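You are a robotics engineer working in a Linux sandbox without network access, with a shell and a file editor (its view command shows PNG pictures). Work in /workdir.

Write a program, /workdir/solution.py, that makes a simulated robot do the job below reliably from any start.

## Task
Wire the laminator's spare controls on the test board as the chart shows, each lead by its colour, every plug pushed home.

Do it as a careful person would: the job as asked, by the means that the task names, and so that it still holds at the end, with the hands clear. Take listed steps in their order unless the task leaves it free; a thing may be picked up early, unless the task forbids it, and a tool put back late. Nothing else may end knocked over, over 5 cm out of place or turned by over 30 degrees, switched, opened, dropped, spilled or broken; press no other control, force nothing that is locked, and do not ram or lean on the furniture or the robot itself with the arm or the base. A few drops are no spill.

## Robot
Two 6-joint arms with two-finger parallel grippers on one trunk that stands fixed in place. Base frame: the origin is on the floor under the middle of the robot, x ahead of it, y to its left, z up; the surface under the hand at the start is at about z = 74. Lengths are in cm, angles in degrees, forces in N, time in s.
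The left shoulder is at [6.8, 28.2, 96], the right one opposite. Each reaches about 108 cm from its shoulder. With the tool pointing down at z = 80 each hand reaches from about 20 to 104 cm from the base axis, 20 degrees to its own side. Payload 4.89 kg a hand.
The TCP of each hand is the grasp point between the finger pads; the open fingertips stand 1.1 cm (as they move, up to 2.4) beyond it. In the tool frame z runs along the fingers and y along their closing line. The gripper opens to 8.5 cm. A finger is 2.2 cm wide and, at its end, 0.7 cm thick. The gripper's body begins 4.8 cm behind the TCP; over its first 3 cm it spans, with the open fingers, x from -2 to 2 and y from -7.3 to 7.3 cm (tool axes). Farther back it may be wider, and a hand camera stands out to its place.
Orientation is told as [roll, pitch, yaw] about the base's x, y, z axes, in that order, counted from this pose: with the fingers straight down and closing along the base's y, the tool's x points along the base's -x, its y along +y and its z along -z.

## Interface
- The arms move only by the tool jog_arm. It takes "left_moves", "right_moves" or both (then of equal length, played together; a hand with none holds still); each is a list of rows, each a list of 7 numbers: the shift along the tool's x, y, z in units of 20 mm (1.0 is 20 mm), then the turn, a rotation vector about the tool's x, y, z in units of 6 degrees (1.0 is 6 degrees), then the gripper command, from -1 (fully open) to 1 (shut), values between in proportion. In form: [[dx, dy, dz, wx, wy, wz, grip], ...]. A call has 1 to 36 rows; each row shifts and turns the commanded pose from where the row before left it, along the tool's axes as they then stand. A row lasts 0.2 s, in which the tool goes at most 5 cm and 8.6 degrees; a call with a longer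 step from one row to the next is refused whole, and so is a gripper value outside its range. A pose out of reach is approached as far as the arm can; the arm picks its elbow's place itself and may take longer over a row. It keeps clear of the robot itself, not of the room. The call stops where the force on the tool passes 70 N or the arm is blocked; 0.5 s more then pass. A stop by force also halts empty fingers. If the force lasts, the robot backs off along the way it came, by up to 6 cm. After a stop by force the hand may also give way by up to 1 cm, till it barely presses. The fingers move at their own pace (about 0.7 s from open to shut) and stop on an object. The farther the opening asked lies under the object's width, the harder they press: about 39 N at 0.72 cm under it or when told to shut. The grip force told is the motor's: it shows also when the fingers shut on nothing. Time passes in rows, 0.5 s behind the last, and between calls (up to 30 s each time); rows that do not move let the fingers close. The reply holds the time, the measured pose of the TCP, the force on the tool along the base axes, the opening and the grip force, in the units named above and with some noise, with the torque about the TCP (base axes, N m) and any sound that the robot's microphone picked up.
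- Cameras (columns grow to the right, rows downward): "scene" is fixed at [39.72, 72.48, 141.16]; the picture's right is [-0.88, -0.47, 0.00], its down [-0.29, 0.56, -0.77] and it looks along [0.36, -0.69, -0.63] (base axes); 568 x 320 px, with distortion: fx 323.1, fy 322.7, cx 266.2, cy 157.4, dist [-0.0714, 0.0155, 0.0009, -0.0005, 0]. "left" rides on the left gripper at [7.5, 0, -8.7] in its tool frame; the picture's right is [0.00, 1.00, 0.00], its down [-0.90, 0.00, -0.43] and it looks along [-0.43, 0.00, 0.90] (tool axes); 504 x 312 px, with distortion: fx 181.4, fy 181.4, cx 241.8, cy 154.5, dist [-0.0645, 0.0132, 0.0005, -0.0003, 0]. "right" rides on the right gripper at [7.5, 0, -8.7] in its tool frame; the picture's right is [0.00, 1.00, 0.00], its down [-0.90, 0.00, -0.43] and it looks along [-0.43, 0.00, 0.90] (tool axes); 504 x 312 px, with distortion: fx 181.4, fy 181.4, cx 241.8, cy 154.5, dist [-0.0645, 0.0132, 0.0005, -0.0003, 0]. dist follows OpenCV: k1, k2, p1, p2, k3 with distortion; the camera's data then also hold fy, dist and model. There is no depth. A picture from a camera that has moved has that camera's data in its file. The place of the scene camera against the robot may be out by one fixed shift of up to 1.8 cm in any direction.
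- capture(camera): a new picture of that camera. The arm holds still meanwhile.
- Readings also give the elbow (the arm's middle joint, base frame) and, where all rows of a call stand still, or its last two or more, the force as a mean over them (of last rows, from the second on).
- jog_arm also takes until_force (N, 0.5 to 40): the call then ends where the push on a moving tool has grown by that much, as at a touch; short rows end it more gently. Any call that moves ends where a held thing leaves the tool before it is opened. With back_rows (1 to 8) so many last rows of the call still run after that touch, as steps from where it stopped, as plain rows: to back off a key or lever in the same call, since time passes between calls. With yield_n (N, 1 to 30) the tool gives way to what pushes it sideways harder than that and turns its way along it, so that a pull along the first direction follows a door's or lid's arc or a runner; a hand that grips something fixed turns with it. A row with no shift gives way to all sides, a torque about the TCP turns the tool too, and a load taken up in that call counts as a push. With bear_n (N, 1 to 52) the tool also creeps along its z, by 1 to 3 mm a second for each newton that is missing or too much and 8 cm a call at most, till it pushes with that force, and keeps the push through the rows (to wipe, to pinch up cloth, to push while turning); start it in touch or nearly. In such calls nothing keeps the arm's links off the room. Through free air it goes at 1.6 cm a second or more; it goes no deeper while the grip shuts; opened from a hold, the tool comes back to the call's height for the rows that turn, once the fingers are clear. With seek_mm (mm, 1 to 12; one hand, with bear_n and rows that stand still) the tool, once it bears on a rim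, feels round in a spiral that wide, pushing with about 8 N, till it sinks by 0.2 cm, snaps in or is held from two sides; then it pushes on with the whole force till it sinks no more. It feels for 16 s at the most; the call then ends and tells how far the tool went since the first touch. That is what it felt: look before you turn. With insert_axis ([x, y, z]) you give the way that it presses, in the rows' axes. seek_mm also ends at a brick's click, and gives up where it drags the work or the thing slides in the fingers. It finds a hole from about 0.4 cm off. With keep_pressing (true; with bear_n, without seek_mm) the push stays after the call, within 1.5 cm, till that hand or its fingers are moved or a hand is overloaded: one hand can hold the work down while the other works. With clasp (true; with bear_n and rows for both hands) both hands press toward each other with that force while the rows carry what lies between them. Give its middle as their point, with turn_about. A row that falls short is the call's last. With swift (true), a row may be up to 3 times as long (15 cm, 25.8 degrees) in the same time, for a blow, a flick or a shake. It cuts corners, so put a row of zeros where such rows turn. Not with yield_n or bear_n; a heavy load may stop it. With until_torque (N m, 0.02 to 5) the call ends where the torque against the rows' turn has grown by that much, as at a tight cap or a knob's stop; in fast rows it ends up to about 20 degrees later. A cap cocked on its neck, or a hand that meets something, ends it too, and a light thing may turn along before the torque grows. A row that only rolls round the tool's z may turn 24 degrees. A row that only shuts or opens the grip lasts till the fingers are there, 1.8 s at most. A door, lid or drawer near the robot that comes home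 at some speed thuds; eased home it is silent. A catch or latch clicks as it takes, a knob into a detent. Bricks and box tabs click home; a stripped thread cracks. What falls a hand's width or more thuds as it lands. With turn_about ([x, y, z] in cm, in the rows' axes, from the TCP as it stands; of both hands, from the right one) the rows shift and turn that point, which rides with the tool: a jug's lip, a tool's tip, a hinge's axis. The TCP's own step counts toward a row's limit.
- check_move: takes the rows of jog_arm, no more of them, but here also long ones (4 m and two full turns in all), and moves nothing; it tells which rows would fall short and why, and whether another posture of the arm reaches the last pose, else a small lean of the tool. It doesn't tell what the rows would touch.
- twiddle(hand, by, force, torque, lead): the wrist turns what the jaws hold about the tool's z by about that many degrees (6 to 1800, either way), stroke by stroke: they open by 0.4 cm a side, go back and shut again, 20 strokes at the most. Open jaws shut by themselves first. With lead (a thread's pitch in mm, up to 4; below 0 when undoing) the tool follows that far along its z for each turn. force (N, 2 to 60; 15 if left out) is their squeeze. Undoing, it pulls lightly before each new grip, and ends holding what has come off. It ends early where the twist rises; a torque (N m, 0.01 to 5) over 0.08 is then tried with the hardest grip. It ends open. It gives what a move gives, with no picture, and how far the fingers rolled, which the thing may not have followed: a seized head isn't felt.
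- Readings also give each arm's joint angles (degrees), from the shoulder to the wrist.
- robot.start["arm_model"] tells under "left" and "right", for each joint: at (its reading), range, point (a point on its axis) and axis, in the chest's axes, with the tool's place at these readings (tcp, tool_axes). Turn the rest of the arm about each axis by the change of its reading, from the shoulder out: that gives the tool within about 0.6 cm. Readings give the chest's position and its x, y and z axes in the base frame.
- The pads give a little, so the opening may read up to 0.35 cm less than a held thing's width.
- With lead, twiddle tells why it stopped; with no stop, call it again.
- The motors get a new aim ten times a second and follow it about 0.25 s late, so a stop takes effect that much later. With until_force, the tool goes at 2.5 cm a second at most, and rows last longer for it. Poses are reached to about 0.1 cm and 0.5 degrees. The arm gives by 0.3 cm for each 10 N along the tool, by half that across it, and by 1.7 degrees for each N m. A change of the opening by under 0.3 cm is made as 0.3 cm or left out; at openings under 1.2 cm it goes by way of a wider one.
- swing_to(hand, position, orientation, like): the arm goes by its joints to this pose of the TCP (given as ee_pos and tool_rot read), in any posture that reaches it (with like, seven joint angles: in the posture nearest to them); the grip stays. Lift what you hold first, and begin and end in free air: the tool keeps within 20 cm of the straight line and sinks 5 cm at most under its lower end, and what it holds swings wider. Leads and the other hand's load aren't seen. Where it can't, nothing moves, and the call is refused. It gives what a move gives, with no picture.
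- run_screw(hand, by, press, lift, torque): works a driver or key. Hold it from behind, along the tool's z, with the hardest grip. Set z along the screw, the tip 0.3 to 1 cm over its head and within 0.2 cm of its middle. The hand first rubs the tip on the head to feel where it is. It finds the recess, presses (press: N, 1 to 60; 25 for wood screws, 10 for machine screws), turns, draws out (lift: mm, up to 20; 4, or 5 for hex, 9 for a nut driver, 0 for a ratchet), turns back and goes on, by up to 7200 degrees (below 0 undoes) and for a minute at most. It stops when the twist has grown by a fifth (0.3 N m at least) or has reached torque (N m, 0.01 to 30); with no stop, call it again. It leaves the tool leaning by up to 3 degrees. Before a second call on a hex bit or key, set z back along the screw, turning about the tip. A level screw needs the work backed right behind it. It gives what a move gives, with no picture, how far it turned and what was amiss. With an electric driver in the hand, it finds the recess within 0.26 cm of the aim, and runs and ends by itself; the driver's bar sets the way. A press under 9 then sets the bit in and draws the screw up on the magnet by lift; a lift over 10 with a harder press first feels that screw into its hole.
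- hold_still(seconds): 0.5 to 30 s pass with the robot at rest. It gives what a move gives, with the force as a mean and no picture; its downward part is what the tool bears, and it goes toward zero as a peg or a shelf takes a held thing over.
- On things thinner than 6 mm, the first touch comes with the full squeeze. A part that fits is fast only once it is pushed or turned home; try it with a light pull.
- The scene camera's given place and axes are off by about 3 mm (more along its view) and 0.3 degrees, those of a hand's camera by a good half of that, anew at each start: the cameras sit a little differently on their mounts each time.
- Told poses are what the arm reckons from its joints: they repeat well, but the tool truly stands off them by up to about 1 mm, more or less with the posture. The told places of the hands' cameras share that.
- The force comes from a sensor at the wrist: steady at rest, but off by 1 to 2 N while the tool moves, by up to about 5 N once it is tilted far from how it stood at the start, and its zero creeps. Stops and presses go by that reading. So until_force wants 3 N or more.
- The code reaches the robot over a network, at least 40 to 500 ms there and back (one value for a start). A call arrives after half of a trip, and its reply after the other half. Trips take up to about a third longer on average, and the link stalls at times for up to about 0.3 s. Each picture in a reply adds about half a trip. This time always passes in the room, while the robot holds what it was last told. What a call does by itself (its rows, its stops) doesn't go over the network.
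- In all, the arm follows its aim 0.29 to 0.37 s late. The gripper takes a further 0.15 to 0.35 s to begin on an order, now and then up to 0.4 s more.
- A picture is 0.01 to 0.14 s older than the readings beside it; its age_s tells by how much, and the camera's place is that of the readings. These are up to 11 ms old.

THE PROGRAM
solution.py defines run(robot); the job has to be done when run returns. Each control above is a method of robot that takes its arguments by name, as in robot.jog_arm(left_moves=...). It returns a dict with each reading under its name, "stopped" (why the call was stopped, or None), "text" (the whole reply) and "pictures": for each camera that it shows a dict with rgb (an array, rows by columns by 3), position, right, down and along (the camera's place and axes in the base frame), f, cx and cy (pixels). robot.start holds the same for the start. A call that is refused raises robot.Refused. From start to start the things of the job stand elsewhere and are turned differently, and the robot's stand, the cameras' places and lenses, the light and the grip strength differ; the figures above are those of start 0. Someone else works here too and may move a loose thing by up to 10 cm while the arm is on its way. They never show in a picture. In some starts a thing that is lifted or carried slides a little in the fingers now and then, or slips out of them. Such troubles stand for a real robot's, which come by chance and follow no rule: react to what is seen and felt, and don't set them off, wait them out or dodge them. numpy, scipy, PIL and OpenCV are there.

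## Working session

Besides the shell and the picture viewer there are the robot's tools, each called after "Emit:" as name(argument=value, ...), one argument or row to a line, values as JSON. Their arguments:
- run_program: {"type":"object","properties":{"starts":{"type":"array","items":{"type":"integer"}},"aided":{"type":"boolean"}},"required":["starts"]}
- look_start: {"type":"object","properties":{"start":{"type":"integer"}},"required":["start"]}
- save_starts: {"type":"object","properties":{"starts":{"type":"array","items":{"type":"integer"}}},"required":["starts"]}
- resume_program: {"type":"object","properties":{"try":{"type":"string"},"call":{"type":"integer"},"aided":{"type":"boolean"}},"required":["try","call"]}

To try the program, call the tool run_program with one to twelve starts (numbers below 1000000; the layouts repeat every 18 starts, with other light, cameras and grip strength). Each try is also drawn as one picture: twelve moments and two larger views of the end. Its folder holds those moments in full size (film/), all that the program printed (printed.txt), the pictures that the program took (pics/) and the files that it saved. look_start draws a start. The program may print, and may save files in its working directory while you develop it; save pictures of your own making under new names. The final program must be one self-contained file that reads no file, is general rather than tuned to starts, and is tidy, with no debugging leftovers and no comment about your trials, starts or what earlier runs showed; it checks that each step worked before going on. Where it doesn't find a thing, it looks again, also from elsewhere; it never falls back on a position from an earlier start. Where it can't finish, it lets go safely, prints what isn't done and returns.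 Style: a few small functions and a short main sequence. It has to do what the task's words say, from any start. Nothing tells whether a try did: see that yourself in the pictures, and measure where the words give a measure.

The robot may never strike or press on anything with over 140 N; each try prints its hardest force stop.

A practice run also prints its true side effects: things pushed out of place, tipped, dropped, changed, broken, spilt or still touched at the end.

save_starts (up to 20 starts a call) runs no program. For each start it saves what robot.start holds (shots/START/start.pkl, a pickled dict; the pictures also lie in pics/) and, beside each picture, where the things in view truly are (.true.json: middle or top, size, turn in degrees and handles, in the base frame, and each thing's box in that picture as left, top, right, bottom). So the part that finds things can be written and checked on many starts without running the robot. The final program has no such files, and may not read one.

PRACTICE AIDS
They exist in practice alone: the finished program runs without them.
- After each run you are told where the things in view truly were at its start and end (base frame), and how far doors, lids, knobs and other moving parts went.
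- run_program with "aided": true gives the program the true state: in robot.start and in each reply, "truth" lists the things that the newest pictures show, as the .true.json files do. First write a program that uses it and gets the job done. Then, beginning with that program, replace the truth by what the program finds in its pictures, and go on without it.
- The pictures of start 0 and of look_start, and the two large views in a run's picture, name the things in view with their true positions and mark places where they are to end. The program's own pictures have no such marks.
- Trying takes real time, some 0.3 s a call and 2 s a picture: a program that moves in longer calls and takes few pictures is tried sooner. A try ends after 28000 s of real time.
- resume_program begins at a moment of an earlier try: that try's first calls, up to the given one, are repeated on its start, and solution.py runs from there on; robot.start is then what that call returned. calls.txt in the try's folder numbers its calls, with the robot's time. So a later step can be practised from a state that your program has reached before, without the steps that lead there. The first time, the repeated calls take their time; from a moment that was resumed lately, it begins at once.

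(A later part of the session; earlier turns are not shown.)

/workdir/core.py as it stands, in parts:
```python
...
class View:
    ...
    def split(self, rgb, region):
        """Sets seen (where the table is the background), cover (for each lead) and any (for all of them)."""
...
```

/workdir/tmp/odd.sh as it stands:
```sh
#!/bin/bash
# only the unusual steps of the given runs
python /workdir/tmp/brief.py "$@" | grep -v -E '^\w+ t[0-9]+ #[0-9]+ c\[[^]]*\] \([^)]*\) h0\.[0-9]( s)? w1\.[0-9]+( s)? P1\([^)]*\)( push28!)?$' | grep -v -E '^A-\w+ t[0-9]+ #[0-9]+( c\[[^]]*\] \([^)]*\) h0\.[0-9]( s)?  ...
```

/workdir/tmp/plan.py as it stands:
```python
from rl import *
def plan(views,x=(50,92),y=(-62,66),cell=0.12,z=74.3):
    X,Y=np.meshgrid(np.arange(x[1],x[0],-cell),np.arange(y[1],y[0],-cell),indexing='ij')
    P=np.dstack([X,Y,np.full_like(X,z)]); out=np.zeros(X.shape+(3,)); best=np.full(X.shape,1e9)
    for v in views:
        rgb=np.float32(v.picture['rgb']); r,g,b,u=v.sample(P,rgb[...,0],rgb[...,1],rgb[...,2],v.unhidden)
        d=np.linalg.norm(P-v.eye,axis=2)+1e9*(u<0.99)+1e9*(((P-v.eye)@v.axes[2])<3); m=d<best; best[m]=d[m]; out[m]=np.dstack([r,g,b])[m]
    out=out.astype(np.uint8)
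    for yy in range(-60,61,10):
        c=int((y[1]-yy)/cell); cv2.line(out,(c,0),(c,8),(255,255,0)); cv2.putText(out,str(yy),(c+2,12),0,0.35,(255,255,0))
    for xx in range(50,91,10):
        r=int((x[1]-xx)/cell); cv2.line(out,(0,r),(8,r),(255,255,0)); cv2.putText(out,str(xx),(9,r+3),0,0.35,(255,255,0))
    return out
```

Emit:
run_program(
  starts=[55,56,57,59,62,65,45,50,63,68,54,66],
)

```text
start 55: the program ran to its end; ended at 1444 s after 724 calls; force stops 1, the hardest at 117 N; side effects: none; picture: runs/016_start55/film.png
truly, at the start (base frame, cm): blue lead middle [70.4, 29.6, 74.3]; blue plug middle [81.0, 33.0, 74.7], turned -97.0 degrees; blue plug middle [80.3, 27.4, 74.7], turned -97.0 degrees; purple lead middle [61.9, 33.4, 74.3]; purple plug middle [70.8, 39.4, 74.7], turned -71.0 degrees; purple plug middle [72.6, 34.1, 74.7], turned -71.0 degrees; red lead middle [68.6, 7.0, 74.3]; red plug middle [78.6, 10.3, 74.7], turned -87.0 degrees; red plug middle [78.9, 4.7, 74.7], turned -87.0 degrees; orange lead middle [71.7, 15.8, 74.3]; orange plug middle [81.4, 19.5, 74.7], turned -84.0 degrees; orange plug middle [82.0, 14.0, 74.7], turned -84.0 degrees; white lead middle [72.5, -9.8, 74.3]; white plug middle [82.5, -13.5, 74.7], turned -124.0 degrees; white plug middle [79.1, -17.9, 74.7], turned -126.0 degrees; yellow lead middle [70.4, -0.3, 74.6]
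truly, at the end (base frame, cm): blue lead middle [76.0, 36.7, 76.1]; blue plug middle [85.9, 41.7, 78.0], turned -90.0 degrees; blue plug middle [85.9, 35.3, 78.0], turned -90.0 degrees; purple lead middle [75.9, 24.9, 76.1]; purple plug middle [85.9, 30.5, 78.0], turned -90.0 degrees; purple plug middle [85.8, 19.3, 78.0], turned -90.0 degrees; red lead middle [76.0, 19.3, 76.0]; red plug middle [85.6, 25.7, 78.0], turned -90.0 degrees; red plug middle [85.6, 13.0, 78.0], turned -90.0 degrees; orange lead middle [75.9, 2.4, 76.4]; orange plug middle [85.6, 8.2, 78.0], turned -90.0 degrees; orange plug middle [85.6, -3.0, 78.0], turned -90.0 degrees; white lead middle [77.2, -8.2, 77.3]; white plug middle [85.6, 3.4, 78.0], turned -90.0 degrees; white plug middle [85.6, -19.0, 78.0], turned -91.0 degrees; yellow lead middle [77.6, -15.8, 77.9]
fails 1 probes 16 grasps 21 pulls 0

start 56: the program ran to its end; ended at 1403 s after 694 calls; force stops 0; side effects: none; picture: runs/016_start56/film.png
truly, at the start (base frame, cm): blue lead middle [65.2, 34.8, 74.5]; blue plug middle [75.3, 31.1, 74.7], turned -121.0 degrees; blue plug middle [72.3, 26.7, 74.7], turned -126.0 degrees; purple lead middle [71.9, 39.0, 74.3]; purple plug middle [82.3, 41.7, 74.7], turned -91.0 degrees; purple plug middle [82.2, 36.1, 74.7], turned -92.0 degrees; red lead middle [66.5, 7.7, 74.3]; red plug middle [76.7, 10.1, 74.7], turned -93.0 degrees; red plug middle [76.5, 4.5, 74.7], turned -93.0 degrees; orange lead middle [67.0, 16.8, 74.3]; orange plug middle [76.4, 21.4, 74.7], turned -79.0 degrees; orange plug middle [77.5, 15.9, 74.7], turned -79.0 degrees; white lead middle [62.9, -9.0, 74.3]; white plug middle [72.6, -4.0, 74.7], turned -77.0 degrees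; white plug middle [73.3, -10.9, 74.7], turned -84.0 degrees; yellow lead middle [70.5, -3.6, 74.3]
truly, at the end (base frame, cm): blue lead middle [75.7, 38.4, 76.1]; blue plug middle [85.9, 41.7, 78.0], turned -90.0 degrees; blue plug middle [85.9, 35.3, 78.0], turned -90.0 degrees; purple lead middle [75.9, 24.8, 76.1]; purple plug middle [85.9, 30.5, 78.0], turned -90.0 degrees; purple plug middle [85.8, 19.3, 78.0], turned -90.0 degrees; red lead middle [76.0, 19.4, 76.1]; red plug middle [85.6, 25.7, 78.0], turned -90.0 degrees; red plug middle [85.6, 13.0, 78.0], turned -90.0 degrees; orange lead middle [75.9, 2.5, 76.1]; orange plug middle [85.6, 8.1, 78.0], turned -90.0 degrees; orange plug middle [85.6, -3.0, 78.0], turned -90.0 degrees; white lead middle [77.3, -7.8, 76.4]; white plug middle [85.6, 3.3, 78.0], turned -90.0 degrees; white plug middle [85.6, -19.0, 78.0], turned -91.0 degrees; yellow lead middle [76.4, -15.8, 76.0]
fails 0 probes 17 grasps 20 pulls 0

start 57: the program ran to its end; ended at 1279 s after 667 calls; force stops 0; side effects: none; picture: runs/016_start57/film.png
truly, at the start (base frame, cm): blue lead middle [71.1, 30.9, 74.3]; blue plug middle [81.8, 31.4, 74.7], turned -102.0 degrees; blue plug middle [80.6, 25.9, 74.7], turned -102.0 degrees; purple lead middle [67.3, 41.7, 74.3]; purple plug middle [77.0, 46.2, 74.7], turned -81.0 degrees; purple plug middle [77.9, 40.7, 74.7], turned -81.0 degrees; red lead middle [67.7, 7.6, 74.3]; red plug middle [77.9, 9.9, 74.7], turned -94.0 degrees; red plug middle [77.6, 4.3, 74.7], turned -94.0 degrees; orange lead middle [71.6, 14.9, 74.3]; orange plug middle [80.8, 19.9, 74.7], turned -77.0 degrees; orange plug middle [82.1, 14.5, 74.7], turned -77.0 degrees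; white lead middle [72.0, -16.8, 74.3]; white plug middle [82.2, -13.9, 74.7], turned -89.0 degrees; white plug middle [82.2, -19.5, 74.7], turned -89.0 degrees; yellow lead middle [71.5, -7.6, 74.3]
truly, at the end (base frame, cm): blue lead middle [75.7, 38.4, 76.1]; blue plug middle [85.9, 41.7, 78.0], turned -90.0 degrees; blue plug middle [85.9, 35.3, 78.0], turned -90.0 degrees; purple lead middle [75.9, 24.9, 76.1]; purple plug middle [85.9, 30.5, 78.0], turned -90.0 degrees; purple plug middle [85.8, 19.3, 78.0], turned -90.0 degrees; red lead middle [76.0, 19.3, 76.0]; red plug middle [85.6, 25.7, 78.0], turned -90.0 degrees; red plug middle [85.6, 13.0, 78.0], turned -90.0 degrees; orange lead middle [75.9, 2.5, 76.1]; orange plug middle [85.6, 8.1, 78.0], turned -90.0 degrees; orange plug middle [85.6, -3.0, 78.0], turned -90.0 degrees; white lead middle [77.3, -7.9, 76.4]; white plug middle [85.6, 3.3, 78.0], turned -90.0 degrees; white plug middle [85.6, -19.0, 78.0], turned -91.0 degrees; yellow lead middle [76.4, -15.8, 76.1]
fails 0 probes 16 grasps 19 pulls 0

start 59: the program ran to its end; ended at 1365 s after 694 calls; force stops 0; side effects: none; picture: runs/016_start59/film.png
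truly, at the start (base frame, cm): blue lead middle [67.9, 28.0, 74.3]; blue plug middle [77.8, 32.0, 74.7], turned -81.0 degrees; blue plug middle [78.6, 27.3, 74.7], turned -82.0 degrees; purple lead middle [70.0, 41.5, 74.3]; purple plug middle [79.9, 45.6, 74.7], turned -82.0 degrees; purple plug middle [80.6, 40.1, 74.7], turned -82.0 degrees; red lead middle [69.9, 5.7, 74.3]; red plug middle [79.8, 9.2, 74.7], turned -86.0 degrees; red plug middle [80.2, 3.6, 74.7], turned -86.0 degrees; orange lead middle [72.1, 21.1, 74.3]; orange plug middle [82.6, 19.8, 74.7], turned -112.0 degrees; orange plug middle [80.3, 14.6, 74.7], turned -112.0 degrees; white lead middle [71.4, -17.0, 74.3]; white plug middle [81.1, -12.1, 74.7], turned -75.0 degrees; white plug middle [81.7, -17.7, 74.7], turned -80.0 degrees; yellow lead middle [64.2, -2.3, 74.3]
truly, at the end (base frame, cm): blue lead middle [75.7, 38.4, 76.1]; blue plug middle [85.9, 41.7, 78.0], turned -90.0 degrees; blue plug middle [85.9, 35.3, 78.0], turned -90.0 degrees; purple lead middle [75.9, 24.9, 76.1]; purple plug middle [85.9, 30.5, 78.0], turned -90.0 degrees; purple plug middle [85.9, 19.3, 78.0], turned -90.0 degrees; red lead middle [76.0, 19.3, 76.0]; red plug middle [85.6, 25.7, 78.0], turned -90.0 degrees; red plug middle [85.6, 13.0, 78.0], turned -90.0 degrees; orange lead middle [75.9, 2.5, 76.1]; orange plug middle [85.6, 8.2, 78.0], turned -90.0 degrees; orange plug middle [85.6, -3.0, 78.0], turned -90.0 degrees; white lead middle [77.3, -7.9, 76.5]; white plug middle [85.6, 3.4, 78.0], turned -90.0 degrees; white plug middle [85.6, -19.0, 78.0], turned -90.0 degrees; yellow lead middle [76.4, -15.8, 76.1]
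fails 0 probes 16 grasps 20 pulls 0

start 62: the program ran to its end; ended at 1534 s after 743 calls; force stops 0; side effects: none; picture: runs/016_start62/film.png
truly, at the start (base frame, cm): blue lead middle [65.7, 30.9, 74.3]; blue plug middle [76.5, 31.2, 74.7], turned -104.0 degrees; blue plug middle [75.2, 25.7, 74.7], turned -104.0 degrees; purple lead middle [69.3, 45.2, 74.3]; purple plug middle [80.0, 44.8, 74.7], turned -107.0 degrees; purple plug middle [78.3, 39.5, 74.7], turned -107.0 degrees; red lead middle [68.3, 7.7, 74.3]; red plug middle [78.8, 7.9, 74.7], turned -104.0 degrees; red plug middle [77.4, 2.5, 74.7], turned -104.0 degrees; orange lead middle [72.0, 21.7, 74.3]; orange plug middle [82.2, 23.8, 74.7], turned -94.0 degrees; orange plug middle [81.9, 18.2, 74.7], turned -94.0 degrees; white lead middle [63.2, -8.6, 74.3]; white plug middle [73.2, -12.0, 74.7], turned -123.0 degrees; white plug middle [70.1, -16.8, 74.7], turned -126.0 degrees; yellow lead middle [71.2, -5.2, 74.3]
truly, at the end (base frame, cm): blue lead middle [75.7, 38.4, 76.1]; blue plug middle [85.9, 41.7, 78.0], turned -90.0 degrees; blue plug middle [85.9, 35.3, 78.0], turned -90.0 degrees; purple lead middle [75.9, 24.8, 76.1]; purple plug middle [85.9, 30.5, 78.0], turned -90.0 degrees; purple plug middle [85.9, 19.3, 78.0], turned -90.0 degrees; red lead middle [76.0, 19.3, 76.0]; red plug middle [85.6, 25.7, 78.0], turned -90.0 degrees; red plug middle [85.6, 13.0, 78.0], turned -90.0 degrees; orange lead middle [75.9, 2.5, 76.1]; orange plug middle [85.6, 8.2, 78.0], turned -90.0 degrees; orange plug middle [85.6, -3.0, 78.0], turned -90.0 degrees; white lead middle [77.3, -7.8, 76.4]; white plug middle [85.6, 3.4, 78.0], turned -90.0 degrees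; white plug middle [85.6, -19.0, 77.9], turned -91.0 degrees; yellow lead middle [76.4, -15.8, 76.0]
fails 0 probes 17 grasps 21 pulls 0

start 65: the program ran to its end; ended at 1261 s after 718 calls; force stops 0; side effects: none; picture: runs/016_start65/film.png
truly, at the start (base frame, cm): blue lead middle [66.5, 27.4, 74.3]; blue plug middle [77.0, 29.4, 74.7], turned -94.0 degrees; blue plug middle [76.6, 23.8, 74.7], turned -94.0 degrees; purple lead middle [64.3, 37.9, 74.3]; purple plug middle [73.8, 42.8, 74.7], turned -78.0 degrees; purple plug middle [75.0, 37.3, 74.7], turned -78.0 degrees; red lead middle [66.2, 9.3, 74.4]; red plug middle [76.6, 8.8, 74.7], turned -106.0 degrees; red plug middle [75.2, 4.0, 74.7], turned -107.0 degrees; orange lead middle [64.7, 16.2, 74.3]; orange plug middle [74.9, 19.5, 74.7], turned -87.0 degrees; orange plug middle [74.5, 14.5, 74.7], turned -80.0 degrees; white lead middle [63.9, -13.2, 74.3]; white plug middle [74.4, -12.8, 74.7], turned -103.0 degrees; white plug middle [73.1, -18.2, 74.7], turned -103.0 degrees; yellow lead middle [71.5, -8.8, 74.3]
truly, at the end (base frame, cm): blue lead middle [75.7, 38.4, 76.1]; blue plug middle [85.9, 41.7, 78.0], turned -90.0 degrees; blue plug middle [85.8, 35.3, 78.0], turned -90.0 degrees; purple lead middle [75.9, 24.8, 76.1]; purple plug middle [85.9, 30.5, 78.0], turned -90.0 degrees; purple plug middle [85.9, 19.3, 78.0], turned -90.0 degrees; red lead middle [76.0, 19.3, 76.0]; red plug middle [85.6, 25.7, 78.0], turned -90.0 degrees; red plug middle [85.6, 13.0, 78.0], turned -90.0 degrees; orange lead middle [75.9, 2.5, 76.0]; orange plug middle [85.6, 8.2, 78.0], turned -90.0 degrees; orange plug middle [85.6, -3.0, 77.9], turned -90.0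 degrees; white lead middle [77.3, -7.8, 76.3]; white plug middle [85.6, 3.4, 78.0], turned -90.0 degrees; white plug middle [85.6, -19.0, 78.0], turned -91.0 degrees; yellow lead middle [76.5, -14.9, 76.1]
fails 0 probes 16 grasps 21 pulls 0

start 45: the program ran to its end; ended at 1945 s after 883 calls; force stops 0; side effects: none; picture: runs/016_start45/film.png
truly, at the start (base frame, cm): blue lead middle [67.7, 33.0, 74.4]; blue plug middle [78.3, 31.3, 74.7], turned -112.0 degrees; blue plug middle [76.4, 26.7, 74.7], turned -111.0 degrees; purple lead middle [67.3, 39.6, 74.4]; purple plug middle [77.0, 44.1, 74.7], turned -81.0 degrees; purple plug middle [77.9, 38.5, 74.7], turned -81.0 degrees; red lead middle [69.1, 10.8, 74.4]; red plug middle [79.5, 8.7, 74.7], turned -117.0 degrees; red plug middle [76.7, 3.8, 74.7], turned -116.0 degrees; orange lead middle [67.8, 10.9, 74.5]; orange plug middle [74.2, 18.8, 74.7], turned -55.0 degrees; orange plug middle [76.8, 15.9, 74.7], turned -51.0 degrees; white lead middle [69.3, -10.6, 74.3]; white plug middle [79.5, -13.1, 74.7], turned -119.0 degrees; white plug middle [76.8, -18.0, 74.7], turned -120.0 degrees; yellow lead middle [63.7, -0.4, 74.3]
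truly, at the end (base frame, cm): blue lead middle [75.7, 38.4, 76.0]; blue plug middle [85.9, 41.7, 78.0], turned -90.0 degrees; blue plug middle [85.9, 35.3, 78.0], turned -90.0 degrees; purple lead middle [76.4, 24.1, 76.6]; purple plug middle [85.9, 30.5, 78.0], turned -89.0 degrees; purple plug middle [85.8, 19.3, 78.0], turned -90.0 degrees; red lead middle [76.0, 19.3, 76.0]; red plug middle [85.6, 25.7, 78.0], turned -90.0 degrees; red plug middle [85.6, 13.0, 78.0], turned -90.0 degrees; orange lead middle [76.2, 2.5, 76.5]; orange plug middle [85.6, -3.0, 78.0], turned 90.0 degrees; orange plug middle [85.6, 8.2, 78.0], turned 90.0 degrees; white lead middle [77.9, -7.5, 75.9]; white plug middle [85.6, 3.4, 78.0], turned -90.0 degrees; white plug middle [85.6, -19.0, 78.0], turned -91.0 degrees; yellow lead middle [76.4, -15.8, 76.0]
fails 1 probes 16 grasps 21 pulls 0

start 50: the program ran to its end; ended at 1467 s after 780 calls; force stops 0; side effects: none; picture: runs/016_start50/film.png
truly, at the start (base frame, cm): blue lead middle [61.5, 24.8, 74.2]; blue plug middle [70.5, 30.6, 74.7], turned -72.0 degrees; blue plug middle [72.2, 25.3, 74.7], turned -72.0 degrees; purple lead middle [69.3, 36.9, 74.3]; purple plug middle [78.1, 42.9, 74.7], turned -71.0 degrees; purple plug middle [80.0, 37.6, 74.7], turned -71.0 degrees; red lead middle [71.9, 6.8, 74.3]; red plug middle [82.1, 9.7, 74.7], turned -90.0 degrees; red plug middle [81.8, 4.1, 74.7], turned -89.0 degrees; orange lead middle [64.0, 7.6, 74.4]; orange plug middle [73.9, 11.1, 74.7], turned -84.0 degrees; orange plug middle [74.2, 5.9, 74.7], turned -86.0 degrees; white lead middle [65.5, -13.1, 74.3]; white plug middle [76.0, -14.1, 74.7], turned -111.0 degrees; white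 plug middle [74.0, -19.3, 74.7], turned -111.0 degrees; yellow lead middle [71.3, -4.1, 74.3]
truly, at the end (base frame, cm): blue lead middle [75.7, 38.4, 76.1]; blue plug middle [85.9, 41.7, 78.0], turned -90.0 degrees; blue plug middle [85.9, 35.3, 78.0], turned -90.0 degrees; purple lead middle [75.9, 24.9, 76.1]; purple plug middle [85.9, 30.5, 78.0], turned -90.0 degrees; purple plug middle [85.9, 19.3, 78.0], turned -90.0 degrees; red lead middle [76.0, 19.4, 76.0]; red plug middle [85.6, 25.7, 78.0], turned -90.0 degrees; red plug middle [85.6, 13.0, 78.0], turned -90.0 degrees; orange lead middle [75.9, 2.4, 76.1]; orange plug middle [85.6, 8.2, 78.0], turned -90.0 degrees; orange plug middle [85.6, -3.0, 78.0], turned -90.0 degrees; white lead middle [77.4, -7.3, 76.4]; white plug middle [85.6, 3.4, 78.0], turned -90.0 degrees; white plug middle [85.6, -19.0, 78.0], turned -91.0 degrees; yellow lead middle [76.4, -15.8, 76.0]
fails 1 probes 16 grasps 21 pulls 0

start 63: the program ran to its end; ended at 1327 s after 743 calls; force stops 0; side effects: none; picture: runs/016_start63/film.png
truly, at the start (base frame, cm): blue lead middle [67.7, 33.0, 74.4]; blue plug middle [78.2, 31.4, 74.7], turned -112.0 degrees; blue plug middle [76.4, 26.8, 74.7], turned -111.0 degrees; purple lead middle [67.3, 39.7, 74.4]; purple plug middle [77.0, 44.1, 74.7], turned -81.0 degrees; purple plug middle [77.9, 38.5, 74.7], turned -81.0 degrees; red lead middle [69.1, 10.8, 74.4]; red plug middle [79.5, 8.7, 74.7], turned -117.0 degrees; red plug middle [76.7, 3.8, 74.7], turned -116.0 degrees; orange lead middle [67.8, 10.9, 74.5]; orange plug middle [74.2, 18.8, 74.7], turned -55.0 degrees; orange plug middle [76.8, 15.9, 74.7], turned -51.0 degrees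; white lead middle [69.3, -10.5, 74.3]; white plug middle [79.5, -13.1, 74.7], turned -119.0 degrees; white plug middle [76.8, -18.0, 74.7], turned -120.0 degrees; yellow lead middle [63.7, -0.3, 74.3]
truly, at the end (base frame, cm): blue lead middle [75.7, 38.5, 76.0]; blue plug middle [85.8, 41.7, 78.0], turned -90.0 degrees; blue plug middle [85.8, 35.3, 78.0], turned -90.0 degrees; purple lead middle [76.5, 24.8, 76.5]; purple plug middle [85.8, 19.4, 78.0], turned -90.0 degrees; purple plug middle [85.8, 30.5, 78.0], turned -90.0 degrees; red lead middle [76.0, 19.4, 76.0]; red plug middle [85.6, 25.7, 78.0], turned -90.0 degrees; red plug middle [85.6, 13.0, 78.0], turned -90.0 degrees; orange lead middle [76.0, 2.5, 76.5]; orange plug middle [85.6, -3.0, 78.0], turned 90.0 degrees; orange plug middle [85.6, 8.2, 78.0], turned 90.0 degrees; white lead middle [77.3, -7.8, 76.4]; white plug middle [85.6, 3.4, 78.0], turned -90.0 degrees; white plug middle [85.6, -18.9, 78.0], turned -91.0 degrees; yellow lead middle [76.4, -15.8, 76.0]
fails 0 probes 16 grasps 21 pulls 0

start 68: the program ran to its end; ended at 1550 s after 765 calls; force stops 0; side effects: none; picture: runs/016_start68/film.png
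truly, at the start (base frame, cm): blue lead middle [61.5, 24.8, 74.2]; blue plug middle [70.5, 30.6, 74.7], turned -72.0 degrees; blue plug middle [72.2, 25.3, 74.7], turned -72.0 degrees; purple lead middle [69.3, 36.9, 74.3]; purple plug middle [78.1, 42.9, 74.7], turned -71.0 degrees; purple plug middle [80.0, 37.6, 74.7], turned -71.0 degrees; red lead middle [71.9, 6.8, 74.3]; red plug middle [82.1, 9.7, 74.7], turned -90.0 degrees; red plug middle [81.8, 4.1, 74.7], turned -89.0 degrees; orange lead middle [64.0, 7.6, 74.4]; orange plug middle [73.9, 11.1, 74.7], turned -84.0 degrees; orange plug middle [74.2, 5.9, 74.7], turned -86.0 degrees; white lead middle [65.5, -13.1, 74.3]; white plug middle [76.0, -14.1, 74.7], turned -111.0 degrees; white plug middle [74.0, -19.3, 74.7], turned -111.0 degrees; yellow lead middle [71.3, -4.1, 74.3]
truly, at the end (base frame, cm): blue lead middle [75.7, 38.4, 76.1]; blue plug middle [85.9, 41.7, 78.0], turned -90.0 degrees; blue plug middle [85.9, 35.3, 78.0], turned -90.0 degrees; purple lead middle [75.9, 24.8, 76.1]; purple plug middle [85.9, 30.5, 78.0], turned -90.0 degrees; purple plug middle [85.9, 19.3, 78.0], turned -90.0 degrees; red lead middle [76.0, 19.4, 76.0]; red plug middle [85.6, 25.7, 78.0], turned -90.0 degrees; red plug middle [85.6, 13.0, 78.0], turned -90.0 degrees; orange lead middle [76.1, 3.2, 77.0]; orange plug middle [85.6, -3.0, 78.0], turned -91.0 degrees; orange plug middle [85.6, 8.2, 78.0], turned 90.0 degrees; white lead middle [77.3, -7.9, 76.4]; white plug middle [85.6, 3.3, 78.0], turned -90.0 degrees; white plug middle [85.6, -19.0, 78.0], turned -90.0 degrees; yellow lead middle [76.4, -15.8, 76.1]
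fails 0 probes 16 grasps 21 pulls 0

start 54: the program ran to its end; ended at 1354 s after 724 calls; force stops 0; side effects: none; picture: runs/016_start54/film.png
truly, at the start (base frame, cm): blue lead middle [69.6, 33.1, 74.3]; blue plug middle [80.1, 30.7, 74.7], turned -118.0 degrees; blue plug middle [77.5, 25.7, 74.7], turned -118.0 degrees; purple lead middle [63.9, 43.4, 74.3]; purple plug middle [74.6, 43.5, 74.7], turned -104.0 degrees; purple plug middle [73.2, 38.1, 74.7], turned -104.0 degrees; red lead middle [67.4, 5.9, 74.3]; red plug middle [77.6, 8.3, 74.7], turned -93.0 degrees; red plug middle [77.3, 2.7, 74.7], turned -93.0 degrees; orange lead middle [71.5, 13.1, 74.3]; orange plug middle [81.1, 17.3, 74.7], turned -82.0 degrees; orange plug middle [81.9, 11.7, 74.7], turned -82.0 degrees; white lead middle [64.6, -9.2, 74.4]; white plug middle [74.7, -11.3, 74.7], turned -116.0 degrees; white plug middle [72.5, -16.4, 74.7], turned -120.0 degrees; yellow lead middle [65.6, -4.0, 74.4]
truly, at the end (base frame, cm): blue lead middle [75.7, 38.4, 76.1]; blue plug middle [85.8, 41.7, 78.0], turned -90.0 degrees; blue plug middle [85.8, 35.3, 78.0], turned -90.0 degrees; purple lead middle [75.9, 24.9, 76.1]; purple plug middle [85.8, 30.5, 78.0], turned -90.0 degrees; purple plug middle [85.8, 19.4, 78.0], turned -90.0 degrees; red lead middle [76.0, 19.4, 76.0]; red plug middle [85.6, 25.7, 78.0], turned -90.0 degrees; red plug middle [85.6, 13.0, 78.0], turned -90.0 degrees; orange lead middle [75.9, 2.5, 76.1]; orange plug middle [85.6, 8.2, 78.0], turned -90.0 degrees; orange plug middle [85.6, -3.0, 78.0], turned -90.0 degrees; white lead middle [77.3, -7.7, 76.4]; white plug middle [85.6, 3.4, 78.0], turned -90.0 degrees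; white plug middle [85.6, -18.9, 78.0], turned -91.0 degrees; yellow lead middle [76.4, -15.8, 76.0]
fails 0 probes 18 grasps 21 pulls 0

start 66: the program ran to its end; ended at 1376 s after 690 calls; force stops 0; side effects: none; picture: runs/016_start66/film.png
truly, at the start (base frame, cm): blue lead middle [72.4, 35.3, 74.3]; blue plug middle [82.4, 31.3, 74.7], turned -127.0 degrees; blue plug middle [79.0, 26.8, 74.7], turned -127.0 degrees; purple lead middle [63.4, 38.9, 74.3]; purple plug middle [74.0, 40.4, 74.7], turned -98.0 degrees; purple plug middle [73.3, 35.0, 74.7], turned -96.0 degrees; red lead middle [70.1, 8.2, 74.6]; red plug middle [80.5, 9.7, 74.7], turned -94.0 degrees; red plug middle [79.9, 4.2, 74.7], turned -100.0 degrees; orange lead middle [69.9, 11.5, 74.3]; orange plug middle [77.3, 18.7, 74.7], turned -61.0 degrees; orange plug middle [80.2, 14.0, 74.7], turned -62.0 degrees; white lead middle [64.9, -18.9, 74.3]; white plug middle [73.6, -12.9, 74.7], turned -71.0 degrees; white plug middle [75.4, -18.1, 74.7], turned -71.0 degrees; yellow lead middle [69.9, 1.6, 74.5]
truly, at the end (base frame, cm): blue lead middle [75.7, 38.4, 76.0]; blue plug middle [85.9, 41.7, 78.0], turned -90.0 degrees; blue plug middle [85.9, 35.3, 78.0], turned -90.0 degrees; purple lead middle [75.9, 24.8, 76.1]; purple plug middle [85.9, 30.5, 78.0], turned -90.0 degrees; purple plug middle [85.8, 19.3, 78.0], turned -90.0 degrees; red lead middle [76.0, 19.3, 75.9]; red plug middle [85.6, 25.7, 78.0], turned -90.0 degrees; red plug middle [85.6, 13.0, 78.0], turned -90.0 degrees; orange lead middle [75.9, 2.5, 76.1]; orange plug middle [85.6, 8.2, 78.0], turned -90.0 degrees; orange plug middle [85.6, -3.0, 78.0], turned -90.0 degrees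; white lead middle [77.2, -7.8, 76.4]; white plug middle [85.6, 3.4, 78.0], turned -90.0 degrees; white plug middle [85.5, -19.0, 78.0], turned -91.0 degrees; yellow lead middle [76.4, -15.8, 76.1]
fails 0 probes 16 grasps 20 pulls 0
```

```bash
cd /workdir && bash tmp/odd.sh 016_start55 016_start45 016_start50 016_start62 016_start68 016_start56 016_start54 | cut -c1-240; echo; grep -n -i -B12 -A12 'stop.*force\|stop.*block\|FAILED' runs/016_start55/log.txt | grep -v 'cand\|pic' | grep -v 'stop touch' | cut -c1-200 | tail -60
```

```text
===== 016_start55
yel1 t704 #92 c[2.8] (80,-16 z0.7 y46 p2) h0.9 w1.36 s FAIL thermostat switch to(77,-12 y0 r4.3) s LAID[1.37, -0.74, -0.04]
yel1 t753 #98 STOP<the force on the tool passed its limit> c[1.9] (82,-21 z0.8 y31 p3) h0.2 w1.40 s P1(0,0 d1.03) push28!
whi1 t872 #116 CORD4[1.4]@(74,7 y95) pw0.24 to(77,-10 y0 r4.4) laid
blu1 t1343 #176 c[0.1] (75,50 z0.7 y46 p0) h0.0 w1.36 s P1(0,0 d1.08) push28! checks 0.1/.05 0.1/.04 0.1/.03 0.1/.04 0.1/.03 0.1/.03 0.1/.04 0.1/.04 -0.2/.04 -0.3/.08 -0.2/.07 0.1/.03 -0.0/.05 0.1/.04 -0.0/.03 -0.0/.06
===== 016_start45
whi2 t755 #101 c[0.0] (72,15 z0.9 y6 p1) h1.7
whi2 t772 #107 CORD4[1.2]@(68,15 y2) pw0.29 to(72,-8 y0 r6.4) laid
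whi2 t850 #110 CORD8[3.3]@(63,-4 y-11) pw0.29 to(81,1 y-30 r4.3) laid
ora2 t1030 #128 CORD8[1.8]@(79,10 y123) pw0.32 to(77,14 y0 r6.7) s laid
ora2 t1101 #131 CORD6[1.5]@(71,13 y-36) pw0.24 to(77,13 y0 r6.7) laid
pur2 t1382 #164 c[1.6] (81,38 z0.9 y57 p3) h0.4 dz0.2 w1.40 to(77,36 y0 r6.7) s s LAID[0.15, 0.0, 1.25]
pur2 t1456 #170 CORD6[1.4]@(71,36 y3) pw0.29 to(73,34 y0 r6.5) laid
pur2 t1526 #173 CORD7[1.5]@(66,36 y4) pw0.29 to(77,36 y0 r6.6) laid
pur2 t1597 #176 c[1.2] (76,33 z0.8 y-41 p1) h1.0 s dz0.9 FAIL grasp
pur2 t1624 #182 CORD7[1.6]@(70,36 y-5) pw0.32 to(77,42 y0 r6.5) laid
blu1 t1842 #203 c[0.2] (77,56 z0.7 y58 p-0) h0.1 w1.40 s P1(0,0 d0.86) push28! checks 0.2/.04 0.2/.04 0.1/.03 0.1/.04 0.1/.03 0.1/.04 -0.0/.04 -0.0/.03 -0.5/.07 -0.3/.06 -0.0/.05 -0.0/.03 0.2/.04 0.2/.04 0.1/.04 0.1/.05
===== 016_start50
whi2 t669 #101 c[0.5] (71,18 z0.9 y-23 p0) h0.4 dz0.2 w1.40 s P1(0,0 d0.39) push28!
whi1 t725 #107 c[6.6] (73,12 z1.0 y95 p-8) h1.3 s dz0.5 FAIL grasp
whi1 t750 #113 CORD9[4.6]@(74,3 y95) s dz0.3 pw0.28 to(77,-6 y0 r4.3) laid
ora2 t917 #131 CORD4[1.2]@(73,6 y20) pw0.32 to(72,10 y-10 r6.3) laid
ora2 t981 #134 CORD4[1.2]@(69,11 y-16) pw0.32 to(70,10 y30 r6.0) laid
blu1 t1375 #185 c[0.1] (77,54 z0.8 y54 p-0) h0.1 w1.36 s P1(0,0 d0.86) push28! checks 0.1/.05 0.2/.05 0.1/.04 0.1/.04 0.1/.03 0.2/.03 0.2/.04 0.2/.03 -0.3/.05 -0.3/.05 -0.1/.06 0.1/.03 0.2/.04 0.2/.04 -0.0/.07 0.1/.04
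===== 016_start62
A-gre t329 #44 c[0.0] (73,-27 z0.8 y-17 p1) h0.0 w1.41 to(78,-0 y10 r3.1) s LAID[0.09, -0.05, 0.46]
bla2 t433 #56 c[0.2] (80,-21 z0.6 y-13 p1) h0.0 w1.41 s P2(0,1 d0.49) push28!
yel2 t661 #86 CORD4[1.2]@(77,-11 y5) pw0.30 to(77,-11 y0 r6.6) laid
yel2 t731 #89 c[1.1] (76,-8 z0.8 y-4 p2) h0.1 w1.41 to(77,-3 y0 r6.6) laid
pur1 t1291 #161 CORD4[1.3]@(77,36 y58) pw0.33 to(77,28 y0 r4.4) laid
blu1 t1432 #176 c[0.2] (79,55 z0.8 y52 p-0) h0.1 w1.41 s P1(0,0 d0.85) push28! checks 0.1/.05 0.2/.04 0.1/.03 0.1/.03 0.1/.03 0.1/.03 0.1/.05 0.1/.03 -0.2/.06 -0.2/.04 -0.0/.05 0.1/.03 0.2/.04 0.2/.04 -0.0/.05 -0.0/.09
===== 016_start68
ora2 t815 #116 CORD4[1.3]@(72,7 y30) pw0.29 to(72,6 y0 r5.7) laid
ora2 t885 #119 CORD4[1.2]@(68,4 y14) pw0.29 to(80,20 y20 r5.0) laid
ora2 t958 #122 c[1.2] (73,24 z0.7 y46 p1) h0.0 w1.41 to(72,6 y0 r5.6) laid
ora2 t1035 #128 CORD4[1.2]@(68,7 y-4) pw0.29 to(77,26 y20 r5.0) laid
ora1 t1159 #137 c[1.1] (74,20 z0.8 y76 p-2) h1.2 w1.41 s P1(0,0 d0.17) push28!
blu1 t1454 #179 c[0.1] (78,54 z0.7 y53 p-0) h0.1 w1.41 s P1(0,0 d1.04) push28! checks 0.3/.05 0.2/.04 0.1/.03 0.1/.05 0.1/.04 0.2/.03 -0.0/.04 -0.0/.04 -0.3/.06 -0.2/.04 -0.0/.05 0.1/.03 0.2/.04 0.2/.04 0.1/.05 -0.1/.04
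===== 016_start56
whi1 t826 #107 CORD4[1.3]@(75,-0 y70) pw0.33 to(77,-5 y0 r4.3) laid
red1 t1085 #140 c[0.1] (78,32 z0.7 y54 p-0) h0.1 w1.36 s P2(0,1 d0.32) push28!
blu1 t1297 #167 c[0.1] (77,52 z0.7 y51 p-0) h0.1 w1.36 s P1(0,0 d0.81) push28! checks 0.2/.04 0.1/.05 0.1/.04 0.2/.03 0.2/.03 0.2/.04 0.1/.03 0.1/.03 -0.3/.06 -0.3/.08 -0.0/.06 0.1/.03 0.2/.05 0.2/.05 -0.0/.05 -0.0/.04
===== 016_start54
whi1 t822 #113 CORD4[1.4]@(74,6 y91) pw0.27 to(77,-6 y0 r4.3) laid
pur2 t1107 #155 c[0.0] (73,38 z0.8 y-15 p1) h0.0 w1.40 s P3(0,-1 d0.84) push28!
blu1 t1263 #173 c[0.1] (77,54 z0.8 y53 p0) h0.1 w1.35 s P1(0,0 d1.00) push28! checks 0.2/.04 0.2/.04 0.2/.03 0.1/.04 0.2/.03 0.1/.03 -0.0/.05 0.1/.03 -0.4/.07 -0.2/.05 0.1/.03 -0.1/.09 0.2/.05 0.1/.05 -0.0/.09 -0.0/.05

580:    stop stopped in row 15 (left hand): the force on the tool changed by as much as was asked; the commanded pose now lies on the row's line, as far along as the tool got [85.01 12.99 79.92] 1.400
581-  push 28 [ 1.01 -0.01 -0.09] True 1.400
582-red ['counter power'] 1132.500
593-  crowd 0.053 -1 22
594-  hold 0.086 [76.5  30.14 74.76 53.45  1.04] 0 -1
598-  plug [76.5  30.2  74.73 53.57  0.37] 0.009 0.054
599-  down [-0.02  0.01  0.08]
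600-  shut 1.360
601:    stop stopped in row 8 (left hand): the force on the tool changed by as much as was asked; the commanded pose now lies on the row's line, as far along as the tool got [84.38 25.73 80.07] 1.400
602-  probe 0 0 [ 0.34 -0.06 -0.  ] False
603:    stop stopped in row 15 (left hand): the force on the tool changed by as much as was asked; the commanded pose now lies on the row's line, as far along as the tool got [84.93 25.7  80.09] 1.360
604-  push 28 [ 0.89 -0.09  0.02] True 1.360
605-aside blue 1179.900
--
627-  crowd 0.019 1 14
628-  crowd 1.062 -1 12
629-  hold 0.031 [72.37 34.04 74.78 18.6   1.25] 0 1
633-  plug [72.36 34.05 74.8  18.59  1.02] 0.010 0.019
634-  down [-0.02  0.03  0.04]
635-  shut 1.400
636:    stop stopped in row 10 (left hand): the force on the tool changed by as much as was asked; the commanded pose now lies on the row's line, as far along as the tool got [84.39 19.33 80.06] 1.400
637-  probe 0 0 [ 0.87 -0.01  0.01] False
638:    stop stopped in row 17 (left hand): the force on the tool changed by as much as was asked; the commanded pose now lies on the row's line, as far along as the tool got [85.09 19.36 79.92] 1.400
639-  push 28 [ 1.57  0.02 -0.13] True 1.400
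640-purple ['counter stop'] 1244.200
651-  crowd 0.480 -1 22
652-  hold 0.526 [71.45 38.6  74.83 79.01 -2.32] 0 -1
656-  plug [71.47 38.62 74.82 79.46  0.63] 0.010 0.079
657-  down [-0.04  0.04  0.05]
658-  shut 1.360
659:    stop stopped in row 10 (left hand): the force on the tool changed by as much as was asked; the commanded pose now lies on the row's line, as far along as the tool got [84.61 30.51 80.08] 1.360
660-  probe 0 0 [ 1.03 -0.04  0.  ] False
661:    stop stopped in row 14 (left hand): the force on the tool changed by as much as was asked; the commanded pose now lies on the row's line, as far along as the tool got [84.96 30.52 80.07] 1.360
662-  push 28 [ 1.38 -0.03 -0.01] True 1.360
663-blue ['feeler signal', 'counter feeler'] 1295.300
674-  crowd 0.005 1 19
675-  crowd 1.009 -1 21
676-  hold 0.018 [76.84 43.42 74.77  4.54  1.02] 0 1
680-  plug [76.82 43.46 74.77  4.52 -0.02] 0.008 0.005
681-  down [ 0.02 -0.    0.  ]
682-  shut 1.400
683:    stop stopped in row 10 (left hand): the force on the tool changed by as much as was asked; the commanded pose now lies on the row's line, as far along as the tool got [84.46 35.3  80.03] 1.360
684-  probe 0 0 [ 0.88 -0.04  0.01] False
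685:    stop stopped in row 15 (left hand): the force on the tool changed by as much as was asked; the commanded pose now lies on the row's line, as far along as the tool got [84.94 35.31 80.  ] 1.400
686-  push 28 [ 1.36 -0.03 -0.02] True 1.400
687-blue ['feeler signal'] 1343.200
698-  crowd 0.046 -1 22
699-  hold 0.084 [75.21 50.37 74.73 45.97 -1.72] 0 -1
703-  plug [75.24 50.4  74.74 45.71  0.43] 0.009 0.046
704-  down [ 0.03 -0.08  0.01]
705-  shut 1.360
706:    stop stopped in row 10 (left hand): the force on the tool changed by as much as was asked; the commanded pose now lies on the row's line, as far along as the tool got [84.67 41.68 80.02] 1.360
707-  probe 0 0 [ 1.08 -0.04 -0.  ] False
708:    stop stopped in row 13 (left hand): the force on the tool changed by as much as was asked; the commanded pose now lies on the row's line, as far along as the tool got [84.97 41.69 80.04] 1.360
709-  push 28 [ 1.38 -0.03  0.02] True 1.360
711-check thermostat power 0.100 0.051
713-check power unit B 0.100 0.045
715-check power unit A 0.100 0.035
717-check counter power 0.100 0.046
719-check drive stop 0.100 0.036
```

```bash
cd /workdir && grep -h '    stop' runs/016_start*/log.txt | sed -E 's/\[.*//; s/[0-9.]+/N/g' | sort | uniq -c; head -5 runs/016_start55/calls.txt | cut -c1-300; grep -n -i '117\|force' runs/016_start55/calls.txt | grep -v until_force | head | cut -c1-300
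```

```text
    200     stop stopped in row N (left hand): the force on the tool changed by as much as was asked; the commanded pose now lies on the row's line, as far along as the tool got 
    196     stop stopped in row N (right hand): the force on the tool changed by as much as was asked; the commanded pose now lies on the row's line, as far along as the tool got 
      1     stop stopped in row N (right hand): the force on the tool passed its limit at N N (the readings are from after the stop); the commanded pose is now the measured one 
1 1.7 s jog_arm
2 3.1 s jog_arm
3 5.1 s jog_arm
4 7.5 s jog_arm
5 9.9 s jog_arm
50:50 117.5 s jog_arm
51:51 117.8 s capture
117:117 260.1 s jog_arm
572:572 1171.6 s jog_arm
573:573 1175.5 s jog_arm
574:574 1177.1 s jog_arm
575:575 1178.7 s jog_arm
576:576 1179.9 s jog_arm
```

```bash
cd /workdir && n=$(grep -n 'passed its limit' runs/016_start55/log.txt | cut -d: -f1); sed -n "$((n-75)),$((n+30))p" runs/016_start55/log.txt | sed 's/the force on the tool changed by as much.*got//' | cut -c1-200; cat tmp/story.py
```

```text
  cand green [ 70.21 -31.72  74.74 -54.74  14.4 ] 0.196
  cand green [ 71.52 -32.51  75.23 -34.76  17.78] 0.197
  cand green [ 68.7  -29.25  74.18 119.59 -14.97] 0.209
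  crowd 0.142 -1 22
  hold 0.266 [ 77.35 -13.21  74.87  60.82  -0.18] 0 -1
    pic 80
    pic 81
    pic 82
  plug [ 77.39 -13.22  74.77  60.74  -0.05] 0.011 0.061
  down [-0.01  0.04 -0.03]
  shut 1.360
    stop stopped in row 10 (right hand):  [ 84.29 -12.6   79.98] 1.360
  probe 0 0 [ 0.85 -0.04 -0.01] False
    stop stopped in row 15 (right hand):  [ 84.84 -12.63  79.99] 1.360
  push 28 [ 1.4  -0.07 -0.  ] True 1.360
aside white 643.800
    pic 83
    pic 84
    pic 85
  cand white [74.31  8.96 74.95  4.79  0.54] 0.033
  cand white [73.85 14.59 74.94  8.23 -1.23] 0.047
  cand white [73.89 14.61 74.87  7.38 -1.15] 0.047
  cand white [ 74.38   8.94  75.02  21.34 -24.9 ] 0.085
  cand white [  58.82   14.28   75.17 -192.92    8.48] 0.116
  cand white [  73.59    8.91   75.02 -181.36   -3.17] 0.118
  cand white [  73.28   14.42   75.09 -173.5     3.9 ] 0.126
yellow ['thermostat switch', 'relay coil'] 649.700
    pic 86
    pic 87
    pic 88
  cand yellow [ 79.77  -3.4   74.55 -25.49  -3.22] 0.047
  cand yellow [ 79.78  -3.28  74.62 -23.21  -2.53] 0.051
  cand yellow [79.77  1.12 74.66 17.58  4.82] 0.079
  cand yellow [ 79.24  -3.16  74.64 151.2    9.5 ] 0.098
  cand yellow [  79.04    0.88   74.62 -169.9    -6.38] 0.128
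  cand yellow [  73.99   -0.53   74.56 -168.38   -2.72] 0.145
  cand yellow [  73.96   -0.53   74.57 -168.39   -3.78] 0.145
  crowd 1.025 -1 22
  crowd 0.018 1 22
  hold 0.269 [79.77  1.12 74.66 17.58  4.82] 0 1
    pic 89
    pic 90
    pic 91
  plug [79.83  1.14 74.81 17.33  3.82] 0.027 0.017
  down [-0.01  0.04 -0.03]
  shut 1.360
    stop stopped in row 10 (right hand):  [ 84.08 -23.84  79.75] 1.360
  probe 0 0 [ 0.67 -0.04 -0.23] False
    stop stopped in row 16 (right hand):  [ 84.81 -23.79  79.85] 1.360
  push 28 [ 1.4   0.01 -0.13] True 1.360
yellow ['thermostat switch'] 704.500
    pic 92
    pic 93
    pic 94
  cand yellow [ 79.51 -15.8   75.03  51.23   1.12] 0.093
  cand yellow [  79.01  -16.87   74.66 -116.44   -6.11] 0.122
  cand yellow [  78.86  -16.85   74.83 -120.55    1.35] 0.125
  cand yellow [  77.93  -18.63   74.63 -124.68   15.87] 0.161
  cand yellow [  75.16  -24.64   75.89 -105.6    14.85] 0.179
  cand yellow [ 69.02 -25.3   75.91  63.21 -20.93] 0.230
  cand yellow [  71.01  -31.03   74.86 -157.23   11.31] 0.267
  crowd 2.540 1 20
  hold 2.840 [ 79.51 -15.8   75.03  51.23   1.12] 0 1
    pic 95
    pic 96
    pic 97
  plug [ 79.94 -15.97  74.74  46.13   1.97] 0.086 0.912
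  down [ 0.05  0.02 -0.03]
  shut 1.360
    stop stopped in row 8 (right hand):  [ 80.63 -11.88  82.92] 1.360
  FAILED thermostat switch
  place 76.887 -11.803 0.000 4.350
    stop stopped in row 3 (right hand):  [ 77.47 -12.52  82.91] 1.360
  laid [ 1.37 -0.74 -0.04]
yellow ['thermostat switch'] 753.100
    stop stopped in row 3 (right hand): the force on the tool passed its limit at 117 N (the readings are from after the stop); the commanded pose is now the measured one [ 77.56 -11.68  86.26] 2.440
    pic 98
    pic 99
    pic 100
  cand yellow [ 85.93 -24.03  76.57   3.53  -7.26] 0.087
  cand yellow [ 86.41 -24.9   75.01 -15.93 -26.49] 0.119
  cand yellow [ 82.19 -20.89  74.57  35.56  14.35] 0.162
  cand yellow [  81.52  -21.32   74.53 -142.9     5.25] 0.191
  cand yellow [ 78.91 -17.71  75.14  66.46   7.11] 0.253
  cand yellow [ 84.3  -28.38  74.33 -28.57  -2.7 ] 0.277
  cand yellow [ 83.69 -27.99  74.6  144.94   7.34] 0.280
    pic 101
    pic 102
    pic 103
  cand yellow [ 81.98 -20.82  74.87  32.65   0.78] 0.050
  cand yellow [ 81.9  -20.7   75.05  37.46   5.41] 0.052
  cand yellow [  81.78  -21.05   74.74 -157.3    15.24] 0.072
  cand yellow [ 86.68 -26.43  75.15 -18.12  -0.61] 0.096
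  cand yellow [ 81.54 -19.12  76.61 -87.5    9.  ] 0.098
  cand yellow [ 86.45 -26.47  75.83 -22.13  11.34] 0.109
  cand yellow [  77.91  -24.36   75.29 -122.89    3.82] 0.180
  crowd 1.718 -1 7
  hold 1.868 [ 81.98 -20.82  74.87  32.65   0.78] 0 -1
    pic 104
    pic 105
    pic 106
  plug [ 82.32 -20.76  74.82  31.32   3.49] 0.057 0.186
  down [-0.03 -0.01  0.08]
  shut 1.400
    stop stopped in row 10 (right hand):  [84.37 -7.89 79.91] 1.400
  probe 0 0 [ 1.03 -0.09 -0.03] False
"""Plan views of each survey of a run: story.py RUN FROM TO [ylo yhi] (step numbers); without steps lists them."""
from plan import *
import sys,re
def steps(run):
    L=open(f'/workdir/runs/{run}/log.txt').read().split('\n'); out=[]
    for k,l in enumerate(L):
        if l and l[0]!=' ' and not l.startswith(('board','check')) and k+3<len(L) and L[k+3].startswith('    pic'):
            out.append((int(L[k+1].split()[1]),('A-'+l.split()[1][:3]) if l.startswith('aside') else l.split()[0][:3]+str(l.count("'")//2)))
    return out
def tile(run,i,name,half=22,yc=None,cell=0.16):
    V=[view(run,j) for j in (i,i+1,i+2)]; y=V[1].eye[1] if yc is None else yc
    im=plan(V[1:2],x=(56,89),y=(y-half,y+half),cell=cell)[:int(33/cell),:int(2*half/cell)]
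    im=np.ascontiguousarray(im); cv2.putText(im,f'{run[9:]} #{i} {name}',(3,im.shape[0]-4),0,0.45,(255,255,255)); return im
if __name__=='__main__':
    ims=[]
    for arg in sys.argv[1:]:
        run,sel=arg.split(':'); run=run[:3]+'_start'+run[4:]; S=dict(steps(run))
        for part in sel.split(','):
            a,b=(part.split('-')*2)[:2] if '-' in part else (part,part)
            ims+=[tile(run,i,S[i]) for i in S if int(a)<=i<=int(b)]
    save('a.png',ims,6,1.0); print(len(ims))
```

```bash
cd /workdir && ls runs/016_start55/pics | head -6; ls runs/016_start55/pics | wc -l; cat tmp/plan.py | head -40; awk '$2>700 && $2<790' runs/016_start55/calls.txt | head -60 | tr '\n' ';'; ls runs/016_start55/film
```

```text
000_left.json
000_left.png
000_right.json
000_right.png
000_scene.json
000_scene.png
402
from rl import *
def plan(views,x=(50,92),y=(-62,66),cell=0.12,z=74.3):
    X,Y=np.meshgrid(np.arange(x[1],x[0],-cell),np.arange(y[1],y[0],-cell),indexing='ij')
    P=np.dstack([X,Y,np.full_like(X,z)]); out=np.zeros(X.shape+(3,)); best=np.full(X.shape,1e9)
    for v in views:
        rgb=np.float32(v.picture['rgb']); r,g,b,u=v.sample(P,rgb[...,0],rgb[...,1],rgb[...,2],v.unhidden)
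        d=np.linalg.norm(P-v.eye,axis=2)+1e9*(u<0.99)+1e9*(((P-v.eye)@v.axes[2])<3); m=d<best; best[m]=d[m]; out[m]=np.dstack([r,g,b])[m]
    out=out.astype(np.uint8)
    for yy in range(-60,61,10):
        c=int((y[1]-yy)/cell); cv2.line(out,(c,0),(c,8),(255,255,0)); cv2.putText(out,str(yy),(c+2,12),0,0.35,(255,255,0))
    for xx in range(50,91,10):
        r=int((x[1]-xx)/cell); cv2.line(out,(0,r),(8,r),(255,255,0)); cv2.putText(out,str(xx),(9,r+3),0,0.35,(255,255,0))
    return out
319 700.1 s jog_arm;320 701.7 s jog_arm;321 703.3 s jog_arm;322 704.5 s jog_arm;323 706.4 s jog_arm;324 706.7 s capture;325 708.5 s jog_arm;326 708.8 s capture;327 710.6 s jog_arm;328 710.9 s capture;329 714.6 s jog_arm;330 715.0 s capture;331 717.0 s jog_arm;332 717.2 s capture;333 718.9 s jog_arm;334 719.2 s capture;335 720.9 s jog_arm;336 724.3 s jog_arm;337 726.5 s jog_arm;338 728.3 s jog_arm;339 730.2 s jog_arm;340 733.5 s jog_arm;341 737.4 s jog_arm;342 739.2 s jog_arm;343 740.5 s jog_arm;344 742.4 s jog_arm;345 745.7 s jog_arm;346 747.7 s jog_arm;347 750.1 s jog_arm;348 751.7 s jog_arm;349 753.1 s jog_arm;350 754.6 s jog_arm;351 754.9 s capture;352 756.6 s jog_arm;353 756.9 s capture;354 758.7 s jog_arm;355 759.0 s capture;356 761.7 s jog_arm;357 762.0 s capture;358 763.8 s jog_arm;359 764.4 s capture;360 766.2 s jog_arm;361 766.5 s capture;362 769.6 s jog_arm;363 769.9 s capture;364 771.9 s jog_arm;365 772.2 s capture;366 773.8 s jog_arm;367 774.1 s capture;368 775.8 s jog_arm;369 779.2 s jog_arm;370 781.6 s jog_arm;371 783.5 s jog_arm;372 785.2 s jog_arm;373 788.5 s jog_arm;00_0s.png
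01_34s.png
02_98s.png
03_144s.png
04_219s.png
05_319s.png
06_496s.png
07_690s.png
08_858s.png
09_1005s.png
10_1241s.png
11_1444s.png
```

```bash
cd /workdir && python - <<'E'
import glob,cv2,numpy as np
fs=[f for f in sorted(glob.glob('runs/016_start55/pics/*.png')) if not f.split('/')[-1].startswith('000')]
print(fs[92],fs[103])
ims=[]
for i in (93,95,97,98,99,100,102,104,106):
    im=cv2.imread(fs[i]); cv2.putText(im,str(i),(5,20),0,0.7,(255,255,255),2); ims.append(im)
cv2.imwrite('tmp/a.png',np.vstack([np.hstack(ims[k:k+3]) for k in (0,3,6)]))
E
```

```text
runs/016_start55/pics/370_right.png runs/016_start55/pics/409_right.png
```

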